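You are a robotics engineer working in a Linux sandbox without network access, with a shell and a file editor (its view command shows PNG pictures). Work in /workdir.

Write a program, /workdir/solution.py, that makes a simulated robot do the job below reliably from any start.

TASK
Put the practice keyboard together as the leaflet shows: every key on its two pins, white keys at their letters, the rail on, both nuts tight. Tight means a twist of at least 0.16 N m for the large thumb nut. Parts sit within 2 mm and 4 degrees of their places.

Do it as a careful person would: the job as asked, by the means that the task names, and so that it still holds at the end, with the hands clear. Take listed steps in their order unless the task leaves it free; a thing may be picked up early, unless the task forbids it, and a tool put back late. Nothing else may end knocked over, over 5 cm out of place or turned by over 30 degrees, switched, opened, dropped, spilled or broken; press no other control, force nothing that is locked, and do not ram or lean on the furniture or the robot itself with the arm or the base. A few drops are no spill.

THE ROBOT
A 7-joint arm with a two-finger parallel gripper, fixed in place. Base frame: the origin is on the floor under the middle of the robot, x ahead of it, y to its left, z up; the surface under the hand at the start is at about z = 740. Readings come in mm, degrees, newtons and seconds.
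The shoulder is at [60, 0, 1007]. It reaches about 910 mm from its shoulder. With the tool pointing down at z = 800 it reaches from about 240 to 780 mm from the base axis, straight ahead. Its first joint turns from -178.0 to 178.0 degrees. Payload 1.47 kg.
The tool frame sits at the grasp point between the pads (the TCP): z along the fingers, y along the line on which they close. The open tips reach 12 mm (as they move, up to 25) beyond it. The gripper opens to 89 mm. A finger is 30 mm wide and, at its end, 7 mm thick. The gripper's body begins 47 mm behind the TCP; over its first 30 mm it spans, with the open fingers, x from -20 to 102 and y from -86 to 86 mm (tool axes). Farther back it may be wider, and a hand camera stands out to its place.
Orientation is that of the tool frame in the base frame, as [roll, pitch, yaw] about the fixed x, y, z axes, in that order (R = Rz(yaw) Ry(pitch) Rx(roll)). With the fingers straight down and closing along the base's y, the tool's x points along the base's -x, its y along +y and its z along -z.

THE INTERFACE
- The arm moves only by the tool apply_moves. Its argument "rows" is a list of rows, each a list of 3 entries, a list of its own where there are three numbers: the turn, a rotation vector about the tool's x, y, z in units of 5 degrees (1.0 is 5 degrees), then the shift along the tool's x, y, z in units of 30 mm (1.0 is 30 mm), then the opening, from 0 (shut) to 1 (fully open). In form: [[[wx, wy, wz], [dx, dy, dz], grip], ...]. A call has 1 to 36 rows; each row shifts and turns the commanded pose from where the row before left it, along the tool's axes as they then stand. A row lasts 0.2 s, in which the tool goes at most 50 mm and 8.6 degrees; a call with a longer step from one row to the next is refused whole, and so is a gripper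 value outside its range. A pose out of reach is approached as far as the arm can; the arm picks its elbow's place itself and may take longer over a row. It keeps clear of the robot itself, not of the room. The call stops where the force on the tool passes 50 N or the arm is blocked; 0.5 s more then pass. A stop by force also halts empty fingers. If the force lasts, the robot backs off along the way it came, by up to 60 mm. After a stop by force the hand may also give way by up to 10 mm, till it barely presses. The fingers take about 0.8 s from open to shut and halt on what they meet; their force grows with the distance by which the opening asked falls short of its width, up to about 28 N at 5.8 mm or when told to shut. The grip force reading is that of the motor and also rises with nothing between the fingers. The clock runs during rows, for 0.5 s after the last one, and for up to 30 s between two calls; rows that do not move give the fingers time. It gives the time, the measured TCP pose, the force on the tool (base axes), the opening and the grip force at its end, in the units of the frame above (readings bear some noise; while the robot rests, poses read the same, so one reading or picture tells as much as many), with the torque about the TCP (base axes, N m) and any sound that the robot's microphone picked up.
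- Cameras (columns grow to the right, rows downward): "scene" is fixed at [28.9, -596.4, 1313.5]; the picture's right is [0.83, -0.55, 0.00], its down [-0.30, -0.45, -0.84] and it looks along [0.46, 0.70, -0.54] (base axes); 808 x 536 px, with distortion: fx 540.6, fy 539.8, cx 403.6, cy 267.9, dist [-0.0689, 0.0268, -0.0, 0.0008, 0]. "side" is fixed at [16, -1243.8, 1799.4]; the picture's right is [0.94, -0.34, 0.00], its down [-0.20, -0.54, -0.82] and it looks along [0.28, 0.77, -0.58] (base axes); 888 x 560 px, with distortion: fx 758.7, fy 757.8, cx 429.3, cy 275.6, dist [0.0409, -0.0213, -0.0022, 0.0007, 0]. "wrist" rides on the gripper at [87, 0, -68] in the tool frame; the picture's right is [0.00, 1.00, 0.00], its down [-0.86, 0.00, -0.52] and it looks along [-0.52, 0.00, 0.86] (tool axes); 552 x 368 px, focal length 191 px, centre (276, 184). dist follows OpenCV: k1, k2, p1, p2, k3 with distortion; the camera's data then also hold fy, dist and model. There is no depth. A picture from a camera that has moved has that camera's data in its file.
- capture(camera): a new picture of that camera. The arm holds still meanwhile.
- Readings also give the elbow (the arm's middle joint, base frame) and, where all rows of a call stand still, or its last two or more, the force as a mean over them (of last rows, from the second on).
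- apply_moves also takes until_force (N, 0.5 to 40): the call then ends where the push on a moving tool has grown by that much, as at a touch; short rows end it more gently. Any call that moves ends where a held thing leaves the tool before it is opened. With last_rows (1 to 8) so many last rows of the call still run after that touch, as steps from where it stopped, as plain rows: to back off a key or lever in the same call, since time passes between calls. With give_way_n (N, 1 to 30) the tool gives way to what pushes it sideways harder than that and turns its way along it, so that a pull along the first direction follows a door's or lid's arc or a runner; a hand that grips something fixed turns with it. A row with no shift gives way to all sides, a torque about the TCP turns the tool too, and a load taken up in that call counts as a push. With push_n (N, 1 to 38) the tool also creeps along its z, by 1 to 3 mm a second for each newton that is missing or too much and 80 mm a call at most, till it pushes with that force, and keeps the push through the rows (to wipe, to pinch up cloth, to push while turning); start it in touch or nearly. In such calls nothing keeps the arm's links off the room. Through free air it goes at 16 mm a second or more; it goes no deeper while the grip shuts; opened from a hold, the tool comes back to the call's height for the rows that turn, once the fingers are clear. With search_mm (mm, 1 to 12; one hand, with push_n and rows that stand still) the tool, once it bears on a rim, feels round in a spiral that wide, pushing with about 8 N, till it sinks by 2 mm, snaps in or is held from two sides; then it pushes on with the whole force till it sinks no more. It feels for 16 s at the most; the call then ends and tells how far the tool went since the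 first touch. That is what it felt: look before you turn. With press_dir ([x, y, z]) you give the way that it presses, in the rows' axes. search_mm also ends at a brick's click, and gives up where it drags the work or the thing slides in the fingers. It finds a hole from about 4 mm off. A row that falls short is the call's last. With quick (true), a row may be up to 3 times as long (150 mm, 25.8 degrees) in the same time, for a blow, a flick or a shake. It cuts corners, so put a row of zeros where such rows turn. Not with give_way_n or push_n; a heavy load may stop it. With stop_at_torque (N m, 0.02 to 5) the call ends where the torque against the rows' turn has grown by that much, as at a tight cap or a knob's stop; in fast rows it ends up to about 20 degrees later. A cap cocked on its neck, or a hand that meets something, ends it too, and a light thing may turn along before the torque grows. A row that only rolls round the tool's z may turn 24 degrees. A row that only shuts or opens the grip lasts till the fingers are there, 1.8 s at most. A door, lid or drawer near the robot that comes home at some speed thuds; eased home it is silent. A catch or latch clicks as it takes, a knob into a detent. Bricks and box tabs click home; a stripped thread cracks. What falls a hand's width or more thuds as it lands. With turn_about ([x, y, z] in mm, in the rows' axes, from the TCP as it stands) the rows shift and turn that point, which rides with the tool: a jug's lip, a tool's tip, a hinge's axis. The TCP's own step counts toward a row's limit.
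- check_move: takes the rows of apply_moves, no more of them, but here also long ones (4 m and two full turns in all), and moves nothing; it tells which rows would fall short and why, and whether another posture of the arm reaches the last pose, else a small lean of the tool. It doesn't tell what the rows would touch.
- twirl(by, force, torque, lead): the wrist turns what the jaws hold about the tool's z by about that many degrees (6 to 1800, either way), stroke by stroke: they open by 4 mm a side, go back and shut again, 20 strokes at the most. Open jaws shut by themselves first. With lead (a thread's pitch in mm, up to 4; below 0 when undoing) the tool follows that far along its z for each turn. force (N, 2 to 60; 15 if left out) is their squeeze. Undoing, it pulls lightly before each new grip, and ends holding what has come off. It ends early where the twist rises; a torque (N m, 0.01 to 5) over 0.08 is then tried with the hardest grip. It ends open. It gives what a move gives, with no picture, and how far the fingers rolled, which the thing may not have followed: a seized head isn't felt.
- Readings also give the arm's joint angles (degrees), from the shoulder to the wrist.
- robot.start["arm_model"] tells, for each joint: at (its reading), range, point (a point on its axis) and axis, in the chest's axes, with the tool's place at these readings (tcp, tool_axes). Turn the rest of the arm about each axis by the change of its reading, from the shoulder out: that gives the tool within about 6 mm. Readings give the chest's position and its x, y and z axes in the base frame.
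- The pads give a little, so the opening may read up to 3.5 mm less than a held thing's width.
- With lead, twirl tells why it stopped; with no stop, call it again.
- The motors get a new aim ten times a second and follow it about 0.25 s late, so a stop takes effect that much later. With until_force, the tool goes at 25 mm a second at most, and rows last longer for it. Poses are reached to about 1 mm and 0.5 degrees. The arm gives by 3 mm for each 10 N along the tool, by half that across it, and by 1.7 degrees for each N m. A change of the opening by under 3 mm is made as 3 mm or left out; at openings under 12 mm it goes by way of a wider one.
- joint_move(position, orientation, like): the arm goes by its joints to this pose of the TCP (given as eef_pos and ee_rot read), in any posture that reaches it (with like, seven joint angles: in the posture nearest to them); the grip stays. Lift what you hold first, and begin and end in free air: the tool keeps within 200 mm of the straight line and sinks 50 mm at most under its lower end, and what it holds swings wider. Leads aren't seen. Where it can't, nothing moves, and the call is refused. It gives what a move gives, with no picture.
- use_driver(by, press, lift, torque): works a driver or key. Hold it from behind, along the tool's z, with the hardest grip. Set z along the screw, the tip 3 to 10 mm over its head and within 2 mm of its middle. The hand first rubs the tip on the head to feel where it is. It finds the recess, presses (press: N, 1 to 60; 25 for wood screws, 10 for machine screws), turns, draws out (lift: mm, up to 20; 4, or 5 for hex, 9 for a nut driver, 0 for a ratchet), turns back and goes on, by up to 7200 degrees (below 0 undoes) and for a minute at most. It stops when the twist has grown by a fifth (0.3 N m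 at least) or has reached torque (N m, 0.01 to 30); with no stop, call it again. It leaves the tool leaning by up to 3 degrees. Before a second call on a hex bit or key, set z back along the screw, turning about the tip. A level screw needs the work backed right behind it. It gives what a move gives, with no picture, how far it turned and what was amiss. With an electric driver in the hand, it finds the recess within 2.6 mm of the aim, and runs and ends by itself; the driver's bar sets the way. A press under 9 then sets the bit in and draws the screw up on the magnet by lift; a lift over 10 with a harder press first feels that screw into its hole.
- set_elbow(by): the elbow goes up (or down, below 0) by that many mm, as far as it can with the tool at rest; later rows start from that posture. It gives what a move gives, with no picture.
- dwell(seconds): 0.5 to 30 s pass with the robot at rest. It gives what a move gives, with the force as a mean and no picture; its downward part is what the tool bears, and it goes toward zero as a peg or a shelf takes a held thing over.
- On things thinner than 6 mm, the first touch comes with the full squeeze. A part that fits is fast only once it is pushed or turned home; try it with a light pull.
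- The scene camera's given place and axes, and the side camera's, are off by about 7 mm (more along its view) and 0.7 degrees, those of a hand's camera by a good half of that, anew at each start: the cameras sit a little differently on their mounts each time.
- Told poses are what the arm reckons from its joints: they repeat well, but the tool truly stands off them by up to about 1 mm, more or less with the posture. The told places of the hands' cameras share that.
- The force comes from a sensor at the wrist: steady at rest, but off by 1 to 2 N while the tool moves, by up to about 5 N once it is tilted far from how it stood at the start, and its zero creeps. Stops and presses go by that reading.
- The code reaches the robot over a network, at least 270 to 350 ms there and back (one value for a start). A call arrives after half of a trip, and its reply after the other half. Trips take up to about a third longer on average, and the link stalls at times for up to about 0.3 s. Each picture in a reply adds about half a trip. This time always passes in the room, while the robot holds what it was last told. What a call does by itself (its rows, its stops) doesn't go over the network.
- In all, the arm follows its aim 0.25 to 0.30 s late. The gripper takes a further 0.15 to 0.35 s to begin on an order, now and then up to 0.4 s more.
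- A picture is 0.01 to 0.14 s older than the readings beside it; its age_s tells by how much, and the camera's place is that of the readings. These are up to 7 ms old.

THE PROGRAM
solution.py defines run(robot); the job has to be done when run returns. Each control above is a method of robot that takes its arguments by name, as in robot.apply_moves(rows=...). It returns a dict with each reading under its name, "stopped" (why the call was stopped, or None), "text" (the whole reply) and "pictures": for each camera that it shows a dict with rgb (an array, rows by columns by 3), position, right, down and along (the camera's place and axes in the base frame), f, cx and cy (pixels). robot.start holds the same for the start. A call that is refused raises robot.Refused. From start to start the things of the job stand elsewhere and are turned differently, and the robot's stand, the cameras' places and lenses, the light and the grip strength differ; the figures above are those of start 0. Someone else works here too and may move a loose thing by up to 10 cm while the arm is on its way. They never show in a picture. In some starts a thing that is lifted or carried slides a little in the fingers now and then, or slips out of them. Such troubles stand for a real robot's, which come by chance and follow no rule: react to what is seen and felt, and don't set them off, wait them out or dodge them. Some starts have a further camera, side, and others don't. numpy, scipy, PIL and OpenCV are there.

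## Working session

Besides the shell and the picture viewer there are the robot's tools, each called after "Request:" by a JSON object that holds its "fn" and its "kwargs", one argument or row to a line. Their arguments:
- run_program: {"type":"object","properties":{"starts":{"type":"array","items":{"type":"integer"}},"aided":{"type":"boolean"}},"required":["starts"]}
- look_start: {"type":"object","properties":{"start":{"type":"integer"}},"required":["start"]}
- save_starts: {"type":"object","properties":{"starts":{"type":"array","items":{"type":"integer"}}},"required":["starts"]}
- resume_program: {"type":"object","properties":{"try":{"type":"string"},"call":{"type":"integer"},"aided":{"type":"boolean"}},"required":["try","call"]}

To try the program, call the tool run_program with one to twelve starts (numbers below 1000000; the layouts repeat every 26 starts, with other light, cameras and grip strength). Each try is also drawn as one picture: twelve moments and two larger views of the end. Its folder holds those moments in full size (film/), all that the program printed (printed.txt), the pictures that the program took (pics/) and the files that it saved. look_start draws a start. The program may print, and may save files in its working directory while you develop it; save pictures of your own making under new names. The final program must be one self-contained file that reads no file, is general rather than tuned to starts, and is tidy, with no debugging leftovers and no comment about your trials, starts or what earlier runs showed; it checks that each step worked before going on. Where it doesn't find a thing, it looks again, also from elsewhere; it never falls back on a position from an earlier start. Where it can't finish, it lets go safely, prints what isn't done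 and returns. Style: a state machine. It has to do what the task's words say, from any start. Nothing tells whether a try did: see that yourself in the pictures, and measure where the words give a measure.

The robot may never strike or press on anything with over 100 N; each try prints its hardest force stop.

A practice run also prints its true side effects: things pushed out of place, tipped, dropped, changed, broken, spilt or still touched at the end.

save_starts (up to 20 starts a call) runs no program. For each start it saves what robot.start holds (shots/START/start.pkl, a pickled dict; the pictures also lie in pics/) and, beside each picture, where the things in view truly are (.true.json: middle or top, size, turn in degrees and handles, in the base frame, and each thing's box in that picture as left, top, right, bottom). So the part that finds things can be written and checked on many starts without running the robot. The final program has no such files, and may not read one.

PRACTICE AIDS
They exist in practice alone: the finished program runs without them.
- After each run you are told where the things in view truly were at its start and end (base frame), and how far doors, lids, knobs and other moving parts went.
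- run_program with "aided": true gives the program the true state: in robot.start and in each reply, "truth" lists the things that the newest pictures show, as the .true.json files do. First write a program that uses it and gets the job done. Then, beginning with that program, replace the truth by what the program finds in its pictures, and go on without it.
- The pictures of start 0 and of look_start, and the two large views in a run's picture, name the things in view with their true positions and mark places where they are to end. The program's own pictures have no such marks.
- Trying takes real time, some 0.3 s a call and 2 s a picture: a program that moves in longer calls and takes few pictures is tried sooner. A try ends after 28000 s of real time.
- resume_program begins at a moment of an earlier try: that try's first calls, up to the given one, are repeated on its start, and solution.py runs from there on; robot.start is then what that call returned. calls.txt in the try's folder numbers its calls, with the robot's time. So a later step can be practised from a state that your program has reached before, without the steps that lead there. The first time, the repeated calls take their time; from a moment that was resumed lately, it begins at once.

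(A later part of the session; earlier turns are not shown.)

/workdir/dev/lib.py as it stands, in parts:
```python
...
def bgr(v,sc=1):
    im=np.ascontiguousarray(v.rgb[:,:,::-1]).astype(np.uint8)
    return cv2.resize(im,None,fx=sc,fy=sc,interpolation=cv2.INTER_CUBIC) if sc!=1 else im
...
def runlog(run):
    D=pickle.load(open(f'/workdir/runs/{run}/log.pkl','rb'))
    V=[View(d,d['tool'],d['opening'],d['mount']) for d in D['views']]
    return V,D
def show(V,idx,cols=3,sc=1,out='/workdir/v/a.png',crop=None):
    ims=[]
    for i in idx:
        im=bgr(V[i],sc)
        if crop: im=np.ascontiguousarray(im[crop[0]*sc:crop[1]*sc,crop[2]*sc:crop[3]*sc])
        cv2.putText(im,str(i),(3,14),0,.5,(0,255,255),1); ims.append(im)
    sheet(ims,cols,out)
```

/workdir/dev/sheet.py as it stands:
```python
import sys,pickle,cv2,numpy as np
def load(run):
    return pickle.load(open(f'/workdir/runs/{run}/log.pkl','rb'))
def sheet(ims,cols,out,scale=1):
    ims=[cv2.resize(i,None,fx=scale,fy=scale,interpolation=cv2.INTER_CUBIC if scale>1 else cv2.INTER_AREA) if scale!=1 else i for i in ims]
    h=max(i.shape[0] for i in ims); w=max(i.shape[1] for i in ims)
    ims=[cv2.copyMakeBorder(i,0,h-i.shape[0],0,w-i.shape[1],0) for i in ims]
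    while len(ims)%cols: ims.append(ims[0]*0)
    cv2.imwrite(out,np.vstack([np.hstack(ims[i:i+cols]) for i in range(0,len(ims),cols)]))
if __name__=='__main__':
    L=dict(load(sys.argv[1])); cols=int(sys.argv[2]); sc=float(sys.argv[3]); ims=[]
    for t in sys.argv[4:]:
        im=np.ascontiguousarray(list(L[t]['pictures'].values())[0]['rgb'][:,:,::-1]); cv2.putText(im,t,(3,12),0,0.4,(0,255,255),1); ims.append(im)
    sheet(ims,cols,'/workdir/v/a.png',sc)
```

```bash
cd /workdir/dev; cat src/d_arm.py src/e_plan.py
```

```text
# --------------------------------------------------------------------------------------------------- arm


class Kinematics:
    """The arm's joints, to tell what it reaches with its elbow up."""

    def __init__(self, start):
        model, axes = start["arm_model"], np.array(start["chest axes"])
        self.zero, self.limits = np.radians(model["at"]), np.radians(model["range"])
        self.points = np.array(model["point"]) @ axes + start["chest position"]
        self.axes = np.array(model["axis"]) @ axes
        self.axes /= np.linalg.norm(self.axes, axis=1, keepdims=True)
        self.tool, self.shoulder = tool_pose(start), self.points[1]

    def azimuth(self, at):
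        return math.degrees(math.atan2(at[1, 3] - self.shoulder[1], at[0, 3] - self.shoulder[0]))

    def wrist(self, at):
        """About how far the last joint is turned at this pose of the tool."""
        return wrap(self.azimuth(at) - heading(at))

    def halfway(self, a, b):
        """The pose between two others that lies on the way round which the wrist can go."""
        swept = self.azimuth(b) - self.azimuth(a) - self.wrist(b) + self.wrist(a)
        level = pose(b[:3, 3], (turn(Z, -swept) @ b)[:3, :3])
        middle = blend(a, level, 0.5)
        return pose(middle[:3, 3], (turn(Z, swept / 2) @ middle)[:3, :3])

    def forward(self, joints):
        chain, points, axes = np.eye(4), [], []
        turns = Rotation.from_rotvec(self.axes * (joints - self.zero)[:, None]).as_matrix()
        for point, axis, turned in zip(self.points, self.axes, turns):
            points.append(place(chain, point))
            axes.append(chain[:3, :3] @ axis)
            chain = chain @ pose(point - turned @ point, turned)
        return chain @ self.tool, np.array(points), np.array(axes)

    def solve(self, target):
        """The joint angles for a pose of the tool, or None if it is out of easy reach."""
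        joints, free = np.radians([self.azimuth(target), 12, 0, 108, 0, 58, self.wrist(target)]), [0, 1, 3, 4, 5, 6]
        for _ in range(25):
            tool, points, axes = self.forward(joints)
            error = np.r_[(target[:3, 3] - tool[:3, 3]) / 300,
                          Rotation.from_matrix(target[:3, :3] @ tool[:3, :3].T).as_rotvec()]
            if np.abs(error).max() < 1e-3:
                inside = (joints > self.limits[:, 0] + 0.1).all() and (joints < self.limits[:, 1] - 0.1).all()
                return np.degrees(joints) if inside and joints[3] > math.radians(40) else None
            jacobian = np.vstack([np.cross(axes, tool[:3, 3] - points).T / 300, axes.T])[:, free]
            step = jacobian.T @ np.linalg.solve(jacobian @ jacobian.T + 1e-4 * np.eye(6), error)
            joints[free] += step * min(1.0, 0.4 / np.abs(step).max())
        return None

    def reaches(self, *targets):
        return all(self.solve(target) is not None for target in targets)


def tool_pose(reading):
    return pose(reading["eef_pos"], Rotation.from_euler("xyz", reading["ee_rot"], degrees=True).as_matrix())


def blend(a, b, share):
    """The pose that lies this share of the way from a to b."""
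    return a @ twist(between(a, b) * share)


class Arm:
    """Moves the tool between poses, and keeps track of the pose that was last commanded."""

    def __init__(self, robot):
        self.robot, self.reading = robot, robot.start
        self.kinematics = Kinematics(robot.start)
        self.aim, self.asked = self.tool, FULL_OPENING
        self.mount = NOMINAL_MOUNT

    @property
    def tool(self):
        return tool_pose(self.reading)

    @property
    def opening(self):
        return self.reading["opening"]

    @property
    def force(self):
        return np.array(self.reading["contact_force"])

    def follow(self, poses, **options):
        """Runs one row for each pose. Tells whether all of them ran."""
        for first in range(0, len(poses), 36):
            path = [self.aim, *poses[first:first + 36]]
            steps = [between(a, b) for a, b in zip(path, path[1:])]
            rows = [[(step[3:] / 5).tolist(), (step[:3] / 30).tolist(), self.asked / FULL_OPENING] for step in steps]
            self.reading = self.robot.apply_moves(rows=rows, **options)
            self.aim = path[-1]
            if self.reading["stopped"] or self.strayed():
                fine = [blend(a, b, share) for a, b in zip(path, path[1:]) for share in np.linspace(0, 1, 11)]
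                self.aim = min(fine, key=lambda at: np.linalg.norm(between(at, self.tool)))
                if self.strayed():
                    self.aim = self.tool
                return False
        return True

    def strayed(self):
        miss = between(self.aim, self.tool)
        return np.linalg.norm(miss[:3]) > 3 or np.linalg.norm(miss[3:]) > 2

    def move(self, *targets, step=48.0):
        """Goes along straight lines through the poses, slowing down at each."""
        poses = []
        for a, b in zip([self.aim, *targets], targets):
            way = between(a, b)
            count = math.ceil(1.5 * max(np.linalg.norm(way[:3]) / step, np.linalg.norm(way[3:]) / 8.4, 0.1))
            poses += [blend(a, b, share * share * (3 - 2 * share)) for share in np.arange(1, count + 1) / count] + [b]
        return self.follow(poses)

    def feel(self, target, force, step=3.0):
        """Creeps toward a pose till it is there or touches something. Tells whether it got there."""
        count = max(1, math.ceil(np.linalg.norm(between(self.aim, target)[:3]) / step))
        poses = [blend(self.aim, target, share) for share in np.arange(1, count + 1) / count]
        return self.follow(poses, until_force=force)

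    def search(self, force, width):
        """Presses straight down, feels round for the hole, and pushes on till it sinks no more."""
        self.follow([self.aim] * 3, push_n=force, search_mm=width, press_dir=(-self.aim[2, :3]).tolist())
        self.aim = self.tool

    def rub(self, target, force):
        """Goes to a pose at the same height, pushing down all the way."""
        self.follow([blend(self.aim, target, share) for share in np.arange(1, 9) / 8], push_n=force)
        self.aim = raised(self.aim, self.tool[2, 3] - self.aim[2, 3])

    def twirl(self, torque):
        """Screws on what lies between the fingers, for some strokes. Tells how far they rolled, and whether the
        twist rose to this torque."""
        self.reading = self.robot.twirl(by=1800, force=15, torque=torque, lead=NUT_LEAD)
        self.aim, self.asked = self.tool, self.opening
        log("  twirl", self.reading["fingers rolled"], self.reading["strokes"], self.tool[2, 3], self.opening)
        return self.reading["fingers rolled"], "rose to the torque" in (self.reading["stopped"] or "")

    def rise(self, height):
        """Goes straight up till the TCP is at least this high over the table."""
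        missing = TABLE_Z + height - self.aim[2, 3]
        return missing <= 0 or self.move(raised(self.aim, missing), step=25)

    def wait(self):
        self.follow([self.aim] * 4)

    def grip(self, opening):
        """Sets the opening, and waits till the fingers are there or press on something."""
        self.asked = opening
        for _ in range(3):
            self.follow([self.aim] * 2)
            if abs(self.opening - opening) < 2 or (self.opening > opening and self.reading["grip_force"] > 15):
                break

    def swing(self, target, keep_posture=False):
        """Goes to a pose by the joints, which also sets the commanded pose exactly. The elbow ends up, or stays."""
        joints = None if keep_posture else self.kinematics.solve(target)
        try:
            self.reading = self.robot.joint_move(
                position=target[:3, 3].tolist(),
                orientation=Rotation.from_matrix(target[:3, :3]).as_euler("xyz", degrees=True).tolist(),
                like=self.reading["joint angles"] if joints is None else joints.tolist())
        except self.robot.Refused:
            return self.move(target)
        self.aim = self.tool if self.reading["stopped"] else target
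        return not self.reading["stopped"]

    def look(self):
        picture = self.robot.capture(camera="wrist")["pictures"]["wrist"]
        axes = np.array([picture["right"], picture["down"], picture["along"]]).T @ NOMINAL_MOUNT[:3, :3].T
        tool = pose(self.reading["eef_pos"], Rotation.from_matrix(axes).as_matrix())
        return View(picture, tool, self.opening, self.mount)


# ---------------------------------------------------------------------------------------------- planning

HOVER = 72.0  # how far over a grasp the hand stops to look
TRAVEL = 135.0  # the empty tool's height over the table
CARRY = 90.0  # a carried part's height over the table
CELL, CELLS = 5.0, 400  # the map of the table: a cell's size, and how many make a side


def box_points(box, spacing):
    """Points all over the faces of a box."""
    points = grid(*(np.linspace(low, high, 1 + math.ceil((high - low) / spacing)) for low, high in zip(*box)))
    return points[((points == box[0]) | (points == box[1])).any(1)]


@lru_cache
def hand_points(opening):
    """Points all over the fingers, the gripper's body, the camera and the wrist, in the tool's axes."""
    rises, thickness = np.arange(0, 73, 4), ((0, 11, 12, 37, 38, 49, 63, 72), (7, 7, 13, 13, 18, 18, 31, 50))
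    finger = np.vstack([grid(np.linspace(-15, 15, 5), opening / 2 + np.array([0, outer]), TIP - rise)
                        for rise, outer in zip(rises, np.interp(rises, *thickness))])
    body = [((-25, -55, -140), (32, 55, -47)), ((-50, -50, -290), (50, 50, -140)),
            ((-60, -20, -122), (-25, 20, -76)), ((40, -20, -112), (113, 20, -80)), ((72, -20, -80), (102, 20, -59))]
    return np.vstack([finger, finger * (1, -1, 1), *(box_points(box, 10) for box in body)])


def outline(model, spacing=10):
    return np.vstack([box_points(box, spacing) for box in model.boxes])


def clearance(points, solids):
    return min((distance_to(solid, points).min() for solid in solids), default=np.inf)


@dataclass(eq=False)
class Step:
    """One part to be put on. Its poses are given in the frame: where it ends, and where the fingers let go of it.
    The fingers take it at grip_x along it, with their tips grip_z over its underside.
    It slides on from the height top."""
    name: str
    rest: np.ndarray
    release: np.ndarray
    top: float
    grip_x: float
    grip_z: float

    @property
    def model(self):
        return MODELS[self.name]

    @property
    def title(self):
        return self.name if self.name in (RAIL, NUT) else f"{self.name} key"

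    @property
    def gap(self):
        """How much wider than the part the fingers open to let go of it."""
        return 8 if self.name == NUT else 5

    def above(self, height):
        """The part's pose in the frame when it is this far over what it slides on."""
        return raised(self.rest, self.top + height - self.rest[2, 3])

    def suits(self, hold):
        """Whether the part can be put on with the tool at this pose on it."""
        tips = between(shift(self.grip_x, 0, self.grip_z) @ DOWN, hold @ shift(z=TIP))
        return abs(tips[0]) < 8 and abs(tips[2]) < 7 and abs(tips[4]) < 7


def leaflet_steps():
    """The black keys, the white keys from C to B, the rail and the nuts."""
    steps = []
    for seat in BLACK_SEATS + WHITE_SEATS:
        if seat.letter == SHARP:
            height, dip, grip_x, grip_z = 31.0, 0.0, 3.0, 17.0
        else:
            height, dip, grip_x, grip_z = (42.0, 2.0, -2.0, 19.0) if seat.letter in "EF" else (37.5, 1.2, -2.0, 19.0)
        steps.append(Step(seat.letter, shift(seat.x, seat.y, KEY_REST), shift(seat.x, seat.y, height) @ turn(Y, -dip),
                          PIN_TOP, grip_x, grip_z))
    rail = shift(STUD_X, 0, CHEEK_TOP) @ turn(Z, 90)
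    steps.append(Step(RAIL, rail, raised(rail, 4), STUD_TOP, 0.0, 6.0))
    for y in (STUD_Y, -STUD_Y):
        steps.append(Step(NUT, shift(STUD_X, y, CHEEK_TOP + RAIL_HEIGHT), shift(STUD_X, y, STUD_TOP - NUT_BORE),
                          STUD_TOP, 0.0, 3.0))
    return steps


@dataclass(eq=False)
class Grasp:
    """The tool's pose on a part. With a direct grasp the part can be put on. With others it is set down again,
    after the tool has made the turning, if there is one. Of two grasps, the one with the lower rank is better.
    With a skew, the tool comes down turned by that much, and the closing fingers swing the part into line.
    A grasp that clears is for a part that lies in the way of the one that is needed."""
    part: Part
    hold: np.ndarray
    width: float
    rank: float = 0.0
    direct: bool = False
    turning: np.ndarray = None
    skew: float = 0.0
    clears: bool = False

    @property
    def tool(self):
        tips = shift(*place(self.hold, TIP * Z))
        return self.part.at @ tips @ turn(Z, self.skew) @ inverse(tips) @ self.hold

    @property
    def opening(self):
        return self.width + 7 + 0.8 * abs(self.skew)

    def laid_at(self, spot):
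        """The part's pose when it is set down at a level pose on the table."""
        if self.turning is None:
            return spot @ self.part.posture.base
        at = pose(spot[:3, 3], (spot @ self.hold @ self.turning @ inverse(self.hold))[:3, :3])
        lowest = min(place(at, outline(self.part.model))[:, 2].min(),
                     place(at @ self.hold, hand_points(self.opening))[:, 2].min() - 2)
        return raised(at, TABLE_Z - lowest)


def best_grasps(part, step):
    """The grasps with which a part can be put on or, if it has fallen over, turned."""
    if part.lie != UPRIGHT:
        return [Grasp(part, hold, width, 0.5, turning=turning) for hold, width, turning in part.posture.turnings]
    spins = {RAIL: (0, 180), NUT: range(0, 360, 15)}.get(part.name, [0])
    return [Grasp(part, tips_at(step.grip_x, 0, step.grip_z, spin), part.posture.width, direct=True) for spin in spins]


def slanted_grasps(part, slants):
    """For each slant, given as pitch, roll and skew, and each place along the part: a list of the grasps there."""
    width, groups = part.posture.width, []
    spins = range(0, 360, 15 if part.model.turns == 1 else 180)
    for (pitch, roll, skew), x in product(slants, part.posture.places):
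        z = 3 + FINGER_HALF * math.sin(math.radians(pitch)) + (width / 2 + 10) * math.sin(math.radians(roll))
        corner = (FINGER_HALF * math.cos(math.radians(pitch)) - 3) * (part.name == NUT)
        groups.append([Grasp(part, shift(x) @ turn(Z, spin) @ tips_at(np.sign(p) * corner, 0, z, 0, p, r), width, skew=s)
                       for spin, p, r, s in product(spins, {pitch, -pitch}, {roll, -roll}, {skew, -skew})])
    return groups


def other_grasps(part, hemmed_in):
    """Ever more awkward grasps, with which a part can only be moved. Skewed ones need room beside it."""
    groups = slanted_grasps(part, [(pitch, 0, 0) for pitch in (0, 10, 20, 30)])
    groups += [[Grasp(part, hold, width) for hold, width in pinch] for pinch in part.posture.pinches]
    if part.name == NUT:
        groups += slanted_grasps(part, [(45, 0, 0), (58, 0, 0)])
    else:
        groups += slanted_grasps(part, [(30, 12, 0), (30, 20, 0), (45, 12, 0)])
        groups += [] if hemmed_in else slanted_grasps(part, [(45, 0, 30), (45, 0, 45)])
    return [replace(grasp, rank=rank) for rank, group in enumerate(groups, 1) for grasp in group]


class Bench:
    """What is known of the things on the table, and the ways between them."""

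    def __init__(self, kinematics):
        self.kinematics = kinematics
        self.frame, self.leaflet, self.assembly = None, None, assembly_model(FRAME, [])
        self.parts, self.mistaken, self.done = [], [], []
        self.blocked = []  # poses of the tool that it could not come down to
        self.free = np.zeros((CELLS, CELLS), bool)

    @property
    def keyboard(self):
        return [(self.frame, self.assembly)]

    @property
    def furniture(self):
        return [] if self.leaflet is None else [(self.leaflet @ turn(Y, LEAFLET_LEAN), LEAFLET_BODY)]

    def solids(self, but=None):
        return self.keyboard + [part.solid for part in self.parts if part is not but]

    def add(self, step):
        self.done.append(step)
        self.blocked.clear()
        self.assembly = assembly_model(FRAME, [(step.rest, step.model) for step in self.done])

    @staticmethod
    def cells(points):
        """Where points lie in the map that tells on which parts of the table nothing unknown was seen."""
        return tuple(np.clip((points[:, :2] / CELL).round().astype(int) + CELLS // 2, 0, CELLS - 1).T)

    def has_room(self, tool, grasp, margin=1.5):
        """Whether the hand can come down to this pose from above."""
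        points = np.vstack([place(raised(tool, height), hand_points(grasp.opening)) for height in (0, 20, HOVER)])
        return (points[:, 2].min() > TABLE_Z + 1.5 and clearance(points, self.furniture) > 7
                and clearance(points[points[:, 2] < TABLE_Z + 100], self.solids(but=grasp.part)) > margin
                and self.kinematics.reaches(tool, raised(tool, CARRY)))

    def plan_grasp(self, parts, step):
        """The best grasp on any of these parts, or None."""
        grasps = []
        for part in parts:
            hemmed_in = clearance(place(part.at, outline(part.model)), self.solids(but=part)) < 14
            grasps += best_grasps(part, step) + other_grasps(part, hemmed_in)
        return self.best_of(grasps, step)

    def plan_clearing(self, parts, step):
        """The best grasp on something that lies close beside one of these parts, or None."""
        points = np.vstack([place(part.at, outline(part.model)) for part in parts])
        near = [other for other in self.parts if other not in parts and clearance(points, [other.solid]) < 14]
        return self.best_of([replace(grasp, clears=True) for other in near for grasp in other_grasps(other, True)], step)

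    def best_of(self, grasps, step):
        """The best of these grasps that can be made, or None. What lies on top of other things comes first."""
        def order(grasp):
            way = abs(self.kinematics.wrist(grasp.tool)) + np.linalg.norm(grasp.tool[:3, 3] - self.frame[:3, 3])
            return not grasp.part.is_raised, grasp.rank, way

        for grasp in sorted(grasps, key=order):
            if all(np.abs(between(tool, grasp.tool)).max() > 4 for tool in self.blocked) \
                    and self.has_room(grasp.tool, grasp) \
                    and (grasp.turning is None or self.free_spot(grasp, step) is not None):
                return grasp
        return None

    def free_spot(self, grasp, step):
        """A pose in which a held part can be set down, and then be taken with a better grasp; or None.
        It lies in a clear lane beside the frame or, failing that, near where the part lay."""
        part, side = grasp.part, np.sign(between(self.frame, grasp.part.at)[1])
        lanes = [(self.frame @ shift(x, s * y) @ turn(Z, spin), 20)
                 for spin, s, x, y in product((0, 180), (side, -side), (20, 70, -30, 120), range(180, 620, 10))]
        nearby = [(flat(part.at) @ shift(x, s * y), 6) for x, y, s in product((0, 40, -40), range(0, 50, 5), (1, -1))]
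        points, solids = outline(part.model), self.solids(but=part) + self.furniture
        for spot, margin in lanes + nearby:
            laid = replace(part, at=grasp.laid_at(spot))
            if not (self.free[self.cells(replace(part, at=spot).footprint())].mean() > 0.95
                    and clearance(place(laid.at, points), solids) > margin
                    and self.has_room(laid.at @ grasp.hold, grasp, margin / 2 - 1.5)):
                continue
            if grasp.turning is not None or any(self.has_room(then.tool, replace(then, part=part))
                                                for then in best_grasps(laid, step)):
                return laid.at
        return None

    def route(self, start, end, opening, load=np.zeros((0, 3))):
        """The poses on the way between two poses over the table: straight if that is clear of the leaflet, else
        round its front. load: points of what is carried, in the tool's axes."""
        def in_front(at, x):
            local = between(self.frame, at)
            return pose(place(self.frame, (min(local[0], x), *local[1:3])), at[:3, :3])

        points = np.vstack([hand_points(round(opening)), load])
        best = None
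        for x in (np.inf, 100, 50, 0, -50):
            a, b = in_front(start, x), in_front(end, x)
            long_turn = abs(self.kinematics.wrist(a) - self.kinematics.wrist(b)) > 100
            way = [a, self.kinematics.halfway(a, b), b, end] if long_turn else [a, b, end]
            passed = [blend(p, q, share) for p, q in zip([start] + way, way) for share in np.linspace(0, 1, 9)]
            room = clearance(np.vstack([place(at, points) for at in passed]), self.furniture)
            if best is None or room > best[0] + 1:
                best = room, [q for p, q in zip([start] + way, way) if np.abs(between(p, q)).max() > 0.01]
            if room > 20:
                break
        return best[1]

    def note(self, view, sought, lenient=False):
        """Takes in what a view shows.
        A part is forgotten if the bare table, or clearly another part, shows in its place."""
        found = [new for new in find_parts(view, self.keyboard + self.furniture, sought, lenient)
                 if not any(new.is_like(old) for old in self.mistaken)]
        for new, old in product(found, self.parts):
            if new.name is None and old.name in HEAD_OFFSET and old.lie == UPRIGHT and new.overlaps(old):
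                new.name = old.name
        kept = [old for old in self.parts
                if (view.lookup(view.chance(TABLE), place(old.at, old.model.core)) == 1).mean() < 0.3
                and not any(new.trust > 3 and new.overlaps(old) and not new.is_like(old) for new in found)]
        self.parts = distinct(kept + found)
        self.map_table(view)

    def map_table(self, view):
        """Marks as free where the view shows the bare table and where known parts lie,
        and as taken where it shows something else."""
        points = grid(*[(np.arange(CELLS) - CELLS // 2) * CELL] * 2, TABLE_Z)
        open_view = cv2.erode(view.beside(self.solids() + self.furniture).astype(np.uint8), np.ones((5, 5))) > 0
        points = points[view.is_near(points) & view.lookup(open_view, points)]
        self.free[self.cells(points)] = view.lookup(view.chance(TABLE), points) == 1
        for part in self.parts:
            self.free[self.cells(part.footprint())] = True

    def track(self, view, part, least):
        """Measures a part again near where it was. Tells whether it is still there."""
        found = fit([view], part.model, part.at, part.play, (8, 5, 3, 1.5), self.solids(but=part))
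        log("  track", between(part.at, found.at)[[0, 1, 5]], round(found.match, 2), round(found.lengthwise, 2), found.count)
        if found.match >= least:
            part.at = found.at
        return found.match >= least

    def confirm(self, view, part):
        """Measures a part from close by, and sees how it lies and what its letter is.
        A part that isn't there is forgotten."""
        solids, from_above = self.solids(but=part), np.linalg.norm(view.eye[:2] - part.at[:2, 3]) < 55
        fits = {guess: fit([view], guess.model, guess.at, guess.play, (8, 5, 3, 1.5), solids)
                for guess in ([part] if from_above else part.lookalikes())}
        best = max(fits, key=lambda guess: fits[guess].evidence + 2 * (guess is part))
        found = fits[best]
        log("  confirm", *[f"{g.lie}:{100 * f.match:.0f}/{100 * f.lengthwise:.0f}/{f.evidence:.0f}" for g, f in fits.items()], between(part.at, found.at)[[0, 1, 5]], found.count)
        if found.match < 0.8 and part.name != NUT:
            leaning = find_leaning(view, best.model, best.at, solids)
            log("  leaning", between(part.at, leaning.at), round(leaning.match, 2), round(leaning.lengthwise, 2), leaning.count)
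            found = leaning if min(leaning.match, leaning.lengthwise) > 0.8 else found
        if found.match < np.clip(1.25 - colour_score(view, best.model, found.at[None])[0], 0.8, 0.9):
            self.parts.remove(part)
            self.mistaken.append(part)
            return False
        part.at, part.lie, part.trust = found.at, best.lie, max(part.trust, 3.2)
        if part.name not in (SHARP, RAIL, NUT) and part.lie == UPRIGHT:
            letter, found = read_letter(view, part.at, part.play / 2, solids)
            part.name, part.at = letter or part.name, found.at
        return True

    def measure_frame(self, view, solids):
        """The frame's pose as a close view shows it, or None if it is no longer about where it was."""
        for spread, reaches in (((1.5, 1.5, 1, 0.1, 0.1, 0.3), (2.5, 1.5)), ((5, 5, 1, 0.1, 0.1, 1.5), (8, 5, 3, 1.5))):
            whole = fit([view], self.assembly, self.frame, spread, reaches, solids)
            log("  frame", between(self.frame, whole.at), round(whole.match, 2), round(whole.lengthwise, 2), whole.count)
            if min(whole.match, whole.lengthwise) > 0.58:
                self.frame = flat(whole.at)
                return fit([view], FRAME, whole.at, (0.6, 0.6, 0.8, 0.1, 0.1, 0.2), (1.5,), solids + self.keyboard).at
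        return None

    def is_seated(self, view, step):
        """Whether a view shows the part of this step in its place."""
        frame = self.measure_frame(view, [(self.frame @ step.rest, step.model)])
        rest = (self.frame if frame is None else frame) @ step.rest
        play = (0.3, 0.3, 5, 0.2, 0.2, 0) if step.name == NUT else (1.5, 1.5, 5, 1, 2, 1)
        found = fit([view], step.model, rest, play, (5, 3, 1.5), self.keyboard)
        front = np.array([0 if step.name in (RAIL, NUT) else -100, 0, 0])
        miss = place(found.at, front) - place(rest, front)
        log("  rest", between(rest, found.at), miss, round(found.match, 2), round(found.lengthwise, 2), found.count)
        least = {RAIL: 0.6, NUT: 0.7}.get(step.name, 0.8)
        return found.match > least and np.linalg.norm(miss[:2]) < 3 and abs(miss[2]) < 3.5
```

```bash
cd /workdir/dev; cat src/f_job.py
```

```text
# --------------------------------------------------------------------------------------------------- job

TORQUES = (0.25, 0.25, 0.25, 0.25, 0.2, 0.2)  # N m, for each twirl in turn; a tight nut needs 0.16
MOST_GRASPS, MOST_INSERTIONS, MOST_RETAKES = 32, 12, 3
SURVEYS = ((270, 26), (340, 32), (230, 15), (300, 22))  # the height and the pitch for each survey in turn
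AIMS = ((0, 0), (0, 0), (0.7, 0), (-0.7, 0), (0, 0.7), (0, -0.7))  # offsets for each insertion in turn
SPIRAL = [place(turn(Z, 190 * root), 0.75 * root * X) for root in np.sqrt(np.arange(16))]


class State(Enum):
    FIND_FRAME = auto()
    CALIBRATE = auto()
    SURVEY = auto()
    CHOOSE = auto()
    APPROACH = auto()
    LOOK_AROUND = auto()
    PICK = auto()
    SET_DOWN = auto()
    CARRY = auto()
    ALIGN = auto()
    FOLLOW_FRAME = auto()
    PUT_ON = auto()
    TIGHTEN = auto()
    CHECK = auto()
    RETAKE = auto()
    RETREAT = auto()
    END = auto()


class Job:
    """The state machine. Each state is the method of that name, and gives the state that comes next."""

    def __init__(self, robot):
        self.robot, self.arm = robot, Arm(robot)
        self.bench = Bench(self.arm.kinematics)
        self.todo, self.doubtful, self.spent = leaflet_steps(), [], Counter()
        self.grasp, self.holding = None, False
        self.release = None  # the part's pose at which the fingers are to let go of it
        self.let_go = None  # the tool's pose at which they did, or were about to
        self.thread_left, self.tight = THREAD_LENGTH, False

    def run(self, state=State.FIND_FRAME):
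        while state is not State.END:
            self.spent[state] += 1
            try:
                state = getattr(self, state.name.lower())()
            except (self.robot.Refused, ValueError, IndexError) as trouble:
                print(f"Could not go on in {state.name}: {trouble}")
                state = State.END if self.spent[State.RETREAT] > 1 else State.RETREAT

    @property
    def step(self):
        return self.todo[0]

    @property
    def held(self):
        """The pose of the part in the hand."""
        return self.arm.tool @ inverse(self.grasp.hold)

    # ---- moves that several states make

    def travel(self, target, opening=FULL_OPENING):
        """Takes the empty hand to a pose over the table."""
        arm = self.arm
        arm.rise(TRAVEL)
        arm.asked = opening
        over = raised(target, max(0.0, TABLE_Z + TRAVEL - target[2, 3]))
        return arm.move(*self.bench.route(arm.aim, over, max(arm.opening, opening)), target) and arm.swing(target)

    def view_pose(self, x, y, height, pitch):
        """A pose to look down from, given in the frame's axes and drawn toward the robot as far as need be."""
        at = self.bench.frame @ shift(x, y, height) @ DOWN @ turn(Y, pitch)
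        inward = (self.arm.kinematics.shoulder - at[:3, 3]) * (1, 1, 0)
        for _ in range(20):
            if self.arm.kinematics.reaches(at):
                break
            at = shift(*(0.025 * inward)) @ at
        return at

    def bring(self, target):
        """Lifts the held part and takes it over the table to a pose. Tells whether it is still held."""
        arm, grasp = self.arm, self.grasp
        load = place(inverse(grasp.hold), outline(grasp.part.model, 20))
        up = raised(arm.aim, CARRY - (self.held[2, 3] - TABLE_Z))
        over = raised(target, CARRY - (target[2, 3] - TABLE_Z)) @ grasp.hold
        arm.move(up, *self.bench.route(up, over, grasp.width, load), target @ grasp.hold, step=35)
        log("  brought", arm.opening, arm.force, between(self.bench.frame, self.held)[:3])
        return self.still_holding()

    def still_holding(self):
        if "left the tool" in (self.arm.reading["stopped"] or ""):
            self.arm.wait()
        self.holding = self.arm.opening > self.grasp.width - 4
        return self.holding

    def take_hold(self):
        """Shuts the fingers. If they don't meet the part's width, they open again."""
        arm, grasp = self.arm, self.grasp
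        opening = arm.asked
        arm.grip(0)
        log("  grip", arm.opening, arm.reading["grip_force"], arm.force)
        self.holding = abs(arm.opening - grasp.width) < 3
        if not self.holding:
            arm.grip(opening)
        return self.holding

    def open_hand(self, gap):
        self.holding = False
        self.arm.grip(self.grasp.width + gap)

    def rub_on_stud(self):
        """Rubs the held nut round on the tip of its stud, twisting it to and fro. Where it begins to sink, it stays."""
        arm, touch, spot, sinking = self.arm, self.held[2, 3], self.release, False
        for index, offset in enumerate(SPIRAL):
            spot, before = spot if sinking else self.release @ shift(*offset), self.held[2, 3]
            target = spot @ turn(Z, 0 if index % 2 else -64) @ self.grasp.hold
            arm.rub(raised(target, arm.aim[2, 3] - target[2, 3]), 4)
            log("  rub", offset[:2], between(self.release, self.held)[[0, 1, 2, 5]], arm.force)
            height = self.held[2, 3]
            sinking = height < before - 0.4
            if height < self.release[2, 3] + 1.5 or (height < touch - 2 and not sinking) or not self.still_holding():
                break

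    def next_step(self):
        self.bench.add(self.todo.pop(0))
        self.spent.clear()
        return State.CHOOSE

    # ---- finding things

    def find_frame(self):
        arm, kinematics = self.arm, self.arm.kinematics
        for lenient, azimuth in product((False, True), (kinematics.azimuth(arm.tool), 0, 40, -40, 80, -80)):
            arm.swing(on_table(*kinematics.shoulder[:2], azimuth) @ shift(380, 0, 340) @ DOWN @ turn(Y, 28))
            for self.bench.frame in search(arm.look(), FRAME, most=1, lenient=lenient):
                arm.move(self.view_pose(0, 0, 220, 20))
                self.bench.frame = find_frame(arm.look(), FRAME, lenient=lenient)
                if self.bench.frame is not None:
                    return State.CALIBRATE
        return State.RETREAT

    def calibrate(self):
        """Finds where the camera truly sits on the hand, from views of the frame with the hand turned three ways."""
        arm, views = self.arm, []
        for x, y, spin in ((-20, 20, 90), (30, 0, 0), (-20, -20, -90), (-40, 0, 0)):
            arm.move(self.bench.frame @ shift(x, y, 130) @ turn(Z, spin) @ DOWN)
            views.append(arm.look())
        found = fit(views, FRAME, self.bench.frame, (8, 8, 0, 0.1, 0.1, 2), (12, 9, 6, 4, 2.5, 1.5, 1.5),
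                    mount=NOMINAL_MOUNT, mount_spread=(5, 5, 5, 0.7, 0.7, 0.7))
        log("  cal", round(found.match, 2), round(found.lengthwise, 2), between(NOMINAL_MOUNT, found.mount), found.at[:3, 3], heading(found.at))
        if min(found.match, found.lengthwise) < 0.6:
            arm.rise(300)
            return State.FIND_FRAME if self.spent[State.CALIBRATE] < 3 else State.RETREAT
        arm.mount, self.bench.frame = found.mount, flat(found.at)
        return State.SURVEY

    def survey(self):
        """Looks over the whole table, each time from another height. From the second time on it is less strict
        about colours, and also looks on top of things."""
        bench, count, views = self.bench, self.spent[State.SURVEY], []
        if count > len(SURVEYS):
            return State.RETREAT
        height, pitch = SURVEYS[count - 1]
        bench.mistaken.clear()
        bench.blocked.clear()
        for y in (0, 200, 430, -200, -430):
            self.travel(self.view_pose(0, y, height + 40 * (y == 0), pitch))
            views.append(self.arm.look())
            if bench.leaflet is None:
                bench.leaflet = find_leaflet(views[-1])
            bench.note(views[-1], self.step.name, lenient=count > 1)
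        if count > 1 and self.step.name != NUT:
            bench.parts = distinct(bench.parts + find_raised(views, self.step.name, bench.keyboard + bench.furniture))
        log("  ", *[f"{p.name}{'~' * p.lie}{'^' * int(p.is_raised)}{between(bench.frame, p.at)[[0, 1, 5]].round().astype(int).tolist()}{p.trust:.1f}" for p in bench.parts])
        return State.CHOOSE

    def look_around(self):
        """Looks at the table near the hand, where something isn't as it was."""
        x, y = between(self.bench.frame, self.arm.aim)[:2]
        self.travel(self.view_pose(min(x, 60) - 20, y, 260, 24))
        self.bench.note(self.arm.look(), self.step.name)
        log("  ", *[f"{p.name}{'~' * p.lie}{between(self.bench.frame, p.at)[[0, 1, 5]].round().astype(int).tolist()}{p.trust:.1f}" for p in self.bench.parts])
        return State.CHOOSE

    # ---- taking a part

    def choose(self):
        """Picks a grasp on the part that is needed, or else on what is in its way. If there are fewer parts of its
        kind than there should be, they are first looked for."""
        if not self.todo or self.spent[State.CHOOSE] > MOST_GRASPS:
            return State.RETREAT
        bench, step = self.bench, self.step
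        parts = [part for part in bench.parts if part.name == step.name]
        if not parts and step.name in HEAD_OFFSET:
            parts = [part for part in bench.parts if part.name is None]
        needed = sum(later.name == step.name for later in self.todo) if self.spent[State.SURVEY] < 2 else 1
        if len(parts) < needed:
            return State.SURVEY
        self.grasp = bench.plan_grasp(parts, step) or bench.plan_clearing(parts, step)
        if self.grasp:
            log("  grasp", self.grasp.part.name, self.grasp.clears, self.grasp.rank, self.grasp.part.lie, between(DOWN, self.grasp.hold), between(self.bench.frame, self.grasp.part.at)[[0, 1, 5]])
        return State.APPROACH if self.grasp else State.SURVEY

    def approach(self):
        grasp, lie = self.grasp, self.grasp.part.lie
        arrived = self.travel(raised(grasp.tool, HOVER), grasp.opening + 12)
        if not (arrived and self.bench.confirm(self.arm.look(), grasp.part)):
            return State.LOOK_AROUND
        grasp.direct &= grasp.part.name is not None
        as_planned = (grasp.clears or grasp.part.name in (self.step.name, None)) and grasp.part.lie == lie
        return State.PICK if as_planned and np.linalg.norm(between(self.arm.aim, grasp.tool)[3:]) < 20 else State.CHOOSE

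    def pick(self):
        arm, grasp = self.arm, self.grasp
        arm.asked = grasp.opening
        reached = arm.move(raised(grasp.tool, 35)) and arm.swing(raised(grasp.tool, 33), keep_posture=True) \
            and arm.feel(grasp.tool, 6, 5)
        log("  down", reached, between(grasp.tool, arm.tool), arm.opening)
        if not reached:
            self.bench.blocked.append(grasp.tool)
        if not (reached and self.bench.track(arm.look(), grasp.part, 0.6) and self.take_hold()):
            return State.LOOK_AROUND
        self.bench.parts.remove(grasp.part)
        self.let_go, self.thread_left, self.tight = None, THREAD_LENGTH, False
        miss = between(grasp.tool, arm.tool)
        grasp.hold = grasp.hold @ shift(miss[0], 0, miss[2]) @ turn(Y, miss[4])
        return State.CARRY if grasp.direct else State.SET_DOWN

    def set_down(self):
        """Lays the held part on a clear spot: turned nearer upright, or as it lay, to be taken with a better grasp."""
        arm, grasp, bench = self.arm, self.grasp, self.bench
        for attempt in range(3):
            spot = bench.free_spot(grasp, self.step) if attempt < 2 else None
            spot = grasp.part.at if spot is None else spot
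            if not self.bring(raised(spot, 36)):
                return State.LOOK_AROUND
            arm.feel(raised(spot, -6) @ grasp.hold, 3, 2.5)
            log("  set", between(bench.frame, spot)[[0, 1, 5]], between(spot, self.held), self.held[2, 3] - spot[2, 3], arm.force, arm.opening)
            if self.held[2, 3] < spot[2, 3] + 8:
                break
            bench.free[bench.cells(replace(grasp.part, at=spot).footprint())] = False
        self.open_hand(7 if grasp.turning is None else 4)
        arm.move(arm.aim @ shift(z=-25), step=10)
        if grasp.turning is not None:
            return State.LOOK_AROUND
        bench.parts.append(replace(grasp.part, at=spot))
        return State.CHOOSE

    # ---- putting it on

    def carry(self):
        grasp, step = self.grasp, self.step
        if step.name in (RAIL, NUT):
            spin = turn(Z, heading(grasp.hold))
            grasp.part.at, grasp.hold = grasp.part.at @ spin, inverse(spin) @ grasp.hold
        if self.bring(self.bench.frame @ step.above(10)):
            return State.ALIGN
        return State.LOOK_AROUND if self.let_go is None else State.CHECK

    def align(self):
        """Measures the held part and the frame in one picture."""
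        grasp, step = self.grasp, self.step
        if self.spent[State.ALIGN] > MOST_INSERTIONS:
            return State.RETREAT
        view = self.arm.look()
        held = find_held(view, step.model, view.tool @ inverse(grasp.hold))
        log("  hand", between(view.tool @ inverse(grasp.hold), held.at), round(held.match, 2), round(held.lengthwise, 2), held.count)
        if held.match + held.lengthwise < 1.05:
            return State.SET_DOWN
        grasp.hold = inverse(held.at) @ view.tool
        if not step.suits(grasp.hold):
            return State.SET_DOWN
        frame = self.bench.measure_frame(view, [(held.at, step.model)])
        if frame is None:
            return State.FOLLOW_FRAME
        self.release = frame @ shift(*AIMS[self.spent[State.PUT_ON] % len(AIMS)]) @ step.release
        return State.PUT_ON

    def follow_frame(self):
        """Looks for a frame that has been moved, with the part still in the hand."""
        arm, bench = self.arm, self.bench
        for x, height in ((-20, 190), (-60, 250), (20, 250)):
            arm.rise(TRAVEL + 20)
            arm.move(self.view_pose(x, 0, height, 0), step=35)
            if not self.still_holding():
                return State.LOOK_AROUND
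            turned = heading(bench.frame)
            frame = find_frame(arm.look(), bench.assembly, (turned - 45, turned + 45), [(self.held, self.step.model)])
            if frame is not None:
                bench.frame = frame
                return State.CARRY
        return State.RETREAT

    def put_on(self):
        """Lowers the part over its pin or studs. Where it bears on their tips, it is felt round. If it doesn't
        go down, it is lifted for a new try, unless it has caught and holds against a light pull."""
        arm, hold, step, release = self.arm, self.grasp.hold, self.step, self.release
        self.let_go = release @ hold
        arm.swing(raised(release, step.top + 6 - step.release[2, 3]) @ hold, keep_posture=True)
        log("  over", between(release, self.held))
        arm.feel(release @ hold, 4 if step.name == NUT else 6, 2.5)
        log("  insert", between(release, self.held), arm.force, arm.reading["torque"], arm.opening)
        if between(release, self.held)[2] > 2 and self.still_holding():
            if step.name == NUT:
                self.rub_on_stud()
            else:
                arm.search(6, 3)
            log("  search", between(release, self.held), arm.force, arm.reading["torque"], arm.opening)
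        if not self.still_holding():
            return State.CHECK
        miss, lowest = between(release, self.held), arm.tool
        slid_on = np.linalg.norm(miss[:2]) < 4 and (-4.5 < miss[2] < 2 if step.name == NUT else miss[2] < 3)
        if not slid_on and arm.feel(raised(arm.aim, step.top + 10 - (self.held[2, 3] - TABLE_Z)), 10):
            return State.CARRY
        self.let_go = lowest
        self.open_hand(step.gap)
        return State.TIGHTEN if step.name == NUT else State.CHECK

    def tighten(self):
        """Runs the nut down with the tool centred on its stud. It is tight when the twist has risen at the end of
        the thread, or twice in a row."""
        arm, step, rose_before = self.arm, self.step, False
        seated = shift(*(self.bench.frame @ step.rest)[:3, 3]) @ tips_at(0, 0, step.grip_z, heading(arm.aim))
        arm.move(raised(seated, max(0.0, self.thread_left)), step=10)
        for torque in TORQUES:
            arm.rise(seated[2, 3] - TABLE_Z - 1)
            rolled, rose = arm.twirl(torque)
            self.thread_left -= rolled / 360 * NUT_LEAD
            self.tight, rose_before = rose and (rose_before or self.thread_left < 1), rose
            if self.tight:
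                break
        self.let_go = raised(seated, max(0.0, self.thread_left))
        return State.CHECK

    def check(self):
        """Looks whether the part sits in its place; if not at first, then once more from higher up."""
        arm, step = self.arm, self.step
        for lift in (45, 40):
            arm.move(raised(arm.aim, lift), step=20)
            arm.grip(40)
            if self.bench.is_seated(arm.look(), step) and (self.tight or step.name != NUT):
                return self.next_step()
        if self.let_go is not None and self.spent[State.RETAKE] < MOST_RETAKES:
            return State.RETAKE
        if step.name == NUT and self.spent[State.TIGHTEN] > MOST_RETAKES:
            self.doubtful.append(step)
            return self.next_step()
        return State.LOOK_AROUND

    def retake(self):
        """Goes back to a part that was let go of but isn't seated."""
        arm, step = self.arm, self.step
        self.open_hand(step.gap)
        arm.move(raised(self.let_go, 25))
        arm.feel(self.let_go, 6, 4)
        if not self.take_hold():
            return State.LOOK_AROUND
        if step.name == NUT:
            self.open_hand(step.gap)
            return State.TIGHTEN
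        arm.move(raised(arm.aim, step.top + 10 - step.release[2, 3]), step=10)
        return State.CARRY

    def retreat(self):
        if self.holding and self.spent[State.RETREAT] == 1:
            self.set_down()
        self.arm.rise(250)
        for step in self.doubtful:
            print(f"Not sure to be tight: {step.title}")
        for step in self.todo:
            print(f"Not done: {step.title}")
        return State.END


def run(robot):
    Job(robot).run()
```

```bash
cd /workdir/dev; cat > /tmp/last2.py <<'E'
import sys; sys.path.insert(0,'/workdir/dev')
from lib import *
import re
ims=[]
for a in sys.argv[1:]:
    s,idx=a.split(':'); V,D=runlog(s)
    for i in map(int,idx.split(',')):
        im=bgr(V[i],1.25).copy(); cv2.putText(im,f'{s} {i}',(3,14),0,.5,(0,255,255),1); ims.append(im)
sheet(ims,2,'/workdir/v/a.png')
E
python /tmp/last2.py 055_start69:72,73 055_start74:66,68 055_start67:71,72
for s in 69 74 67; do echo == $s; grep -n "DROP" ../runs/055_start$s/log.txt | tail -3;  grep -E "^   F\[" ../runs/055_start$s/log.txt | tail -1; done
```

```text
== 69
64:  DROP black [  4.14 180.1   -3.38]
101:  DROP black [-42.52 355.7    9.86]
138:  DROP black [ -26.28 -364.04  -13.08]
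   F[-43, -362, -6]3.3 nut[212, -253, -4]3.3 A[-20, -230, -4]3.3 B[-4, 246, 0]3.3 nut[186, -107, -4]3.3 G[-2, 157, -7]3.3 C[-35, -272, -6]3.3 D[165, 483, -21]3.3 E[-14, 311, -1]3.3 rail[194, 309, 100]3.2
== 74
73:  DROP black [-81.27 291.55  -3.4 ]
111:  DROP black [ -48.02 -438.37   30.75]
163:  DROP black [  19.37 -181.45    0.04]
   F[-17, -342, -3]3.3 nut[196, -207, -45]3.3 nut[187, -260, -45]3.3 B[-29, 254, -1]3.3 C[-52, -244, -3]3.3 D[18, 471, -16]3.3 G[-30, 180, 0]3.3 A[-24, -181, 0]3.3 rail[143, 285, 86]3.3 E[-40, 333, 0]3.3 black~~[-35, 126, -2]3.2
== 67
50:  DROP black [ 12.83 158.78   2.65]
103:  DROP black [-33.99 256.2   -1.12]
164:  DROP black [  19.7  -243.58   -0.17]
   F[-19, -369, 1]3.3 nut[194, -163, -45]3.3 nut[201, -245, -45]3.3 A[-38, -202, -3]3.3 G[-9, 167, 0]3.3 C[-13, -253, 2]3.3 rail[172, 257, 90]3.3 B[-29, 255, 3]3.3 D[90, 464, -13]3.3 E[-7, 309, -4]3.3 nut[-86, 119, -45]2.5 black~[12, 118, 0]2.5
```

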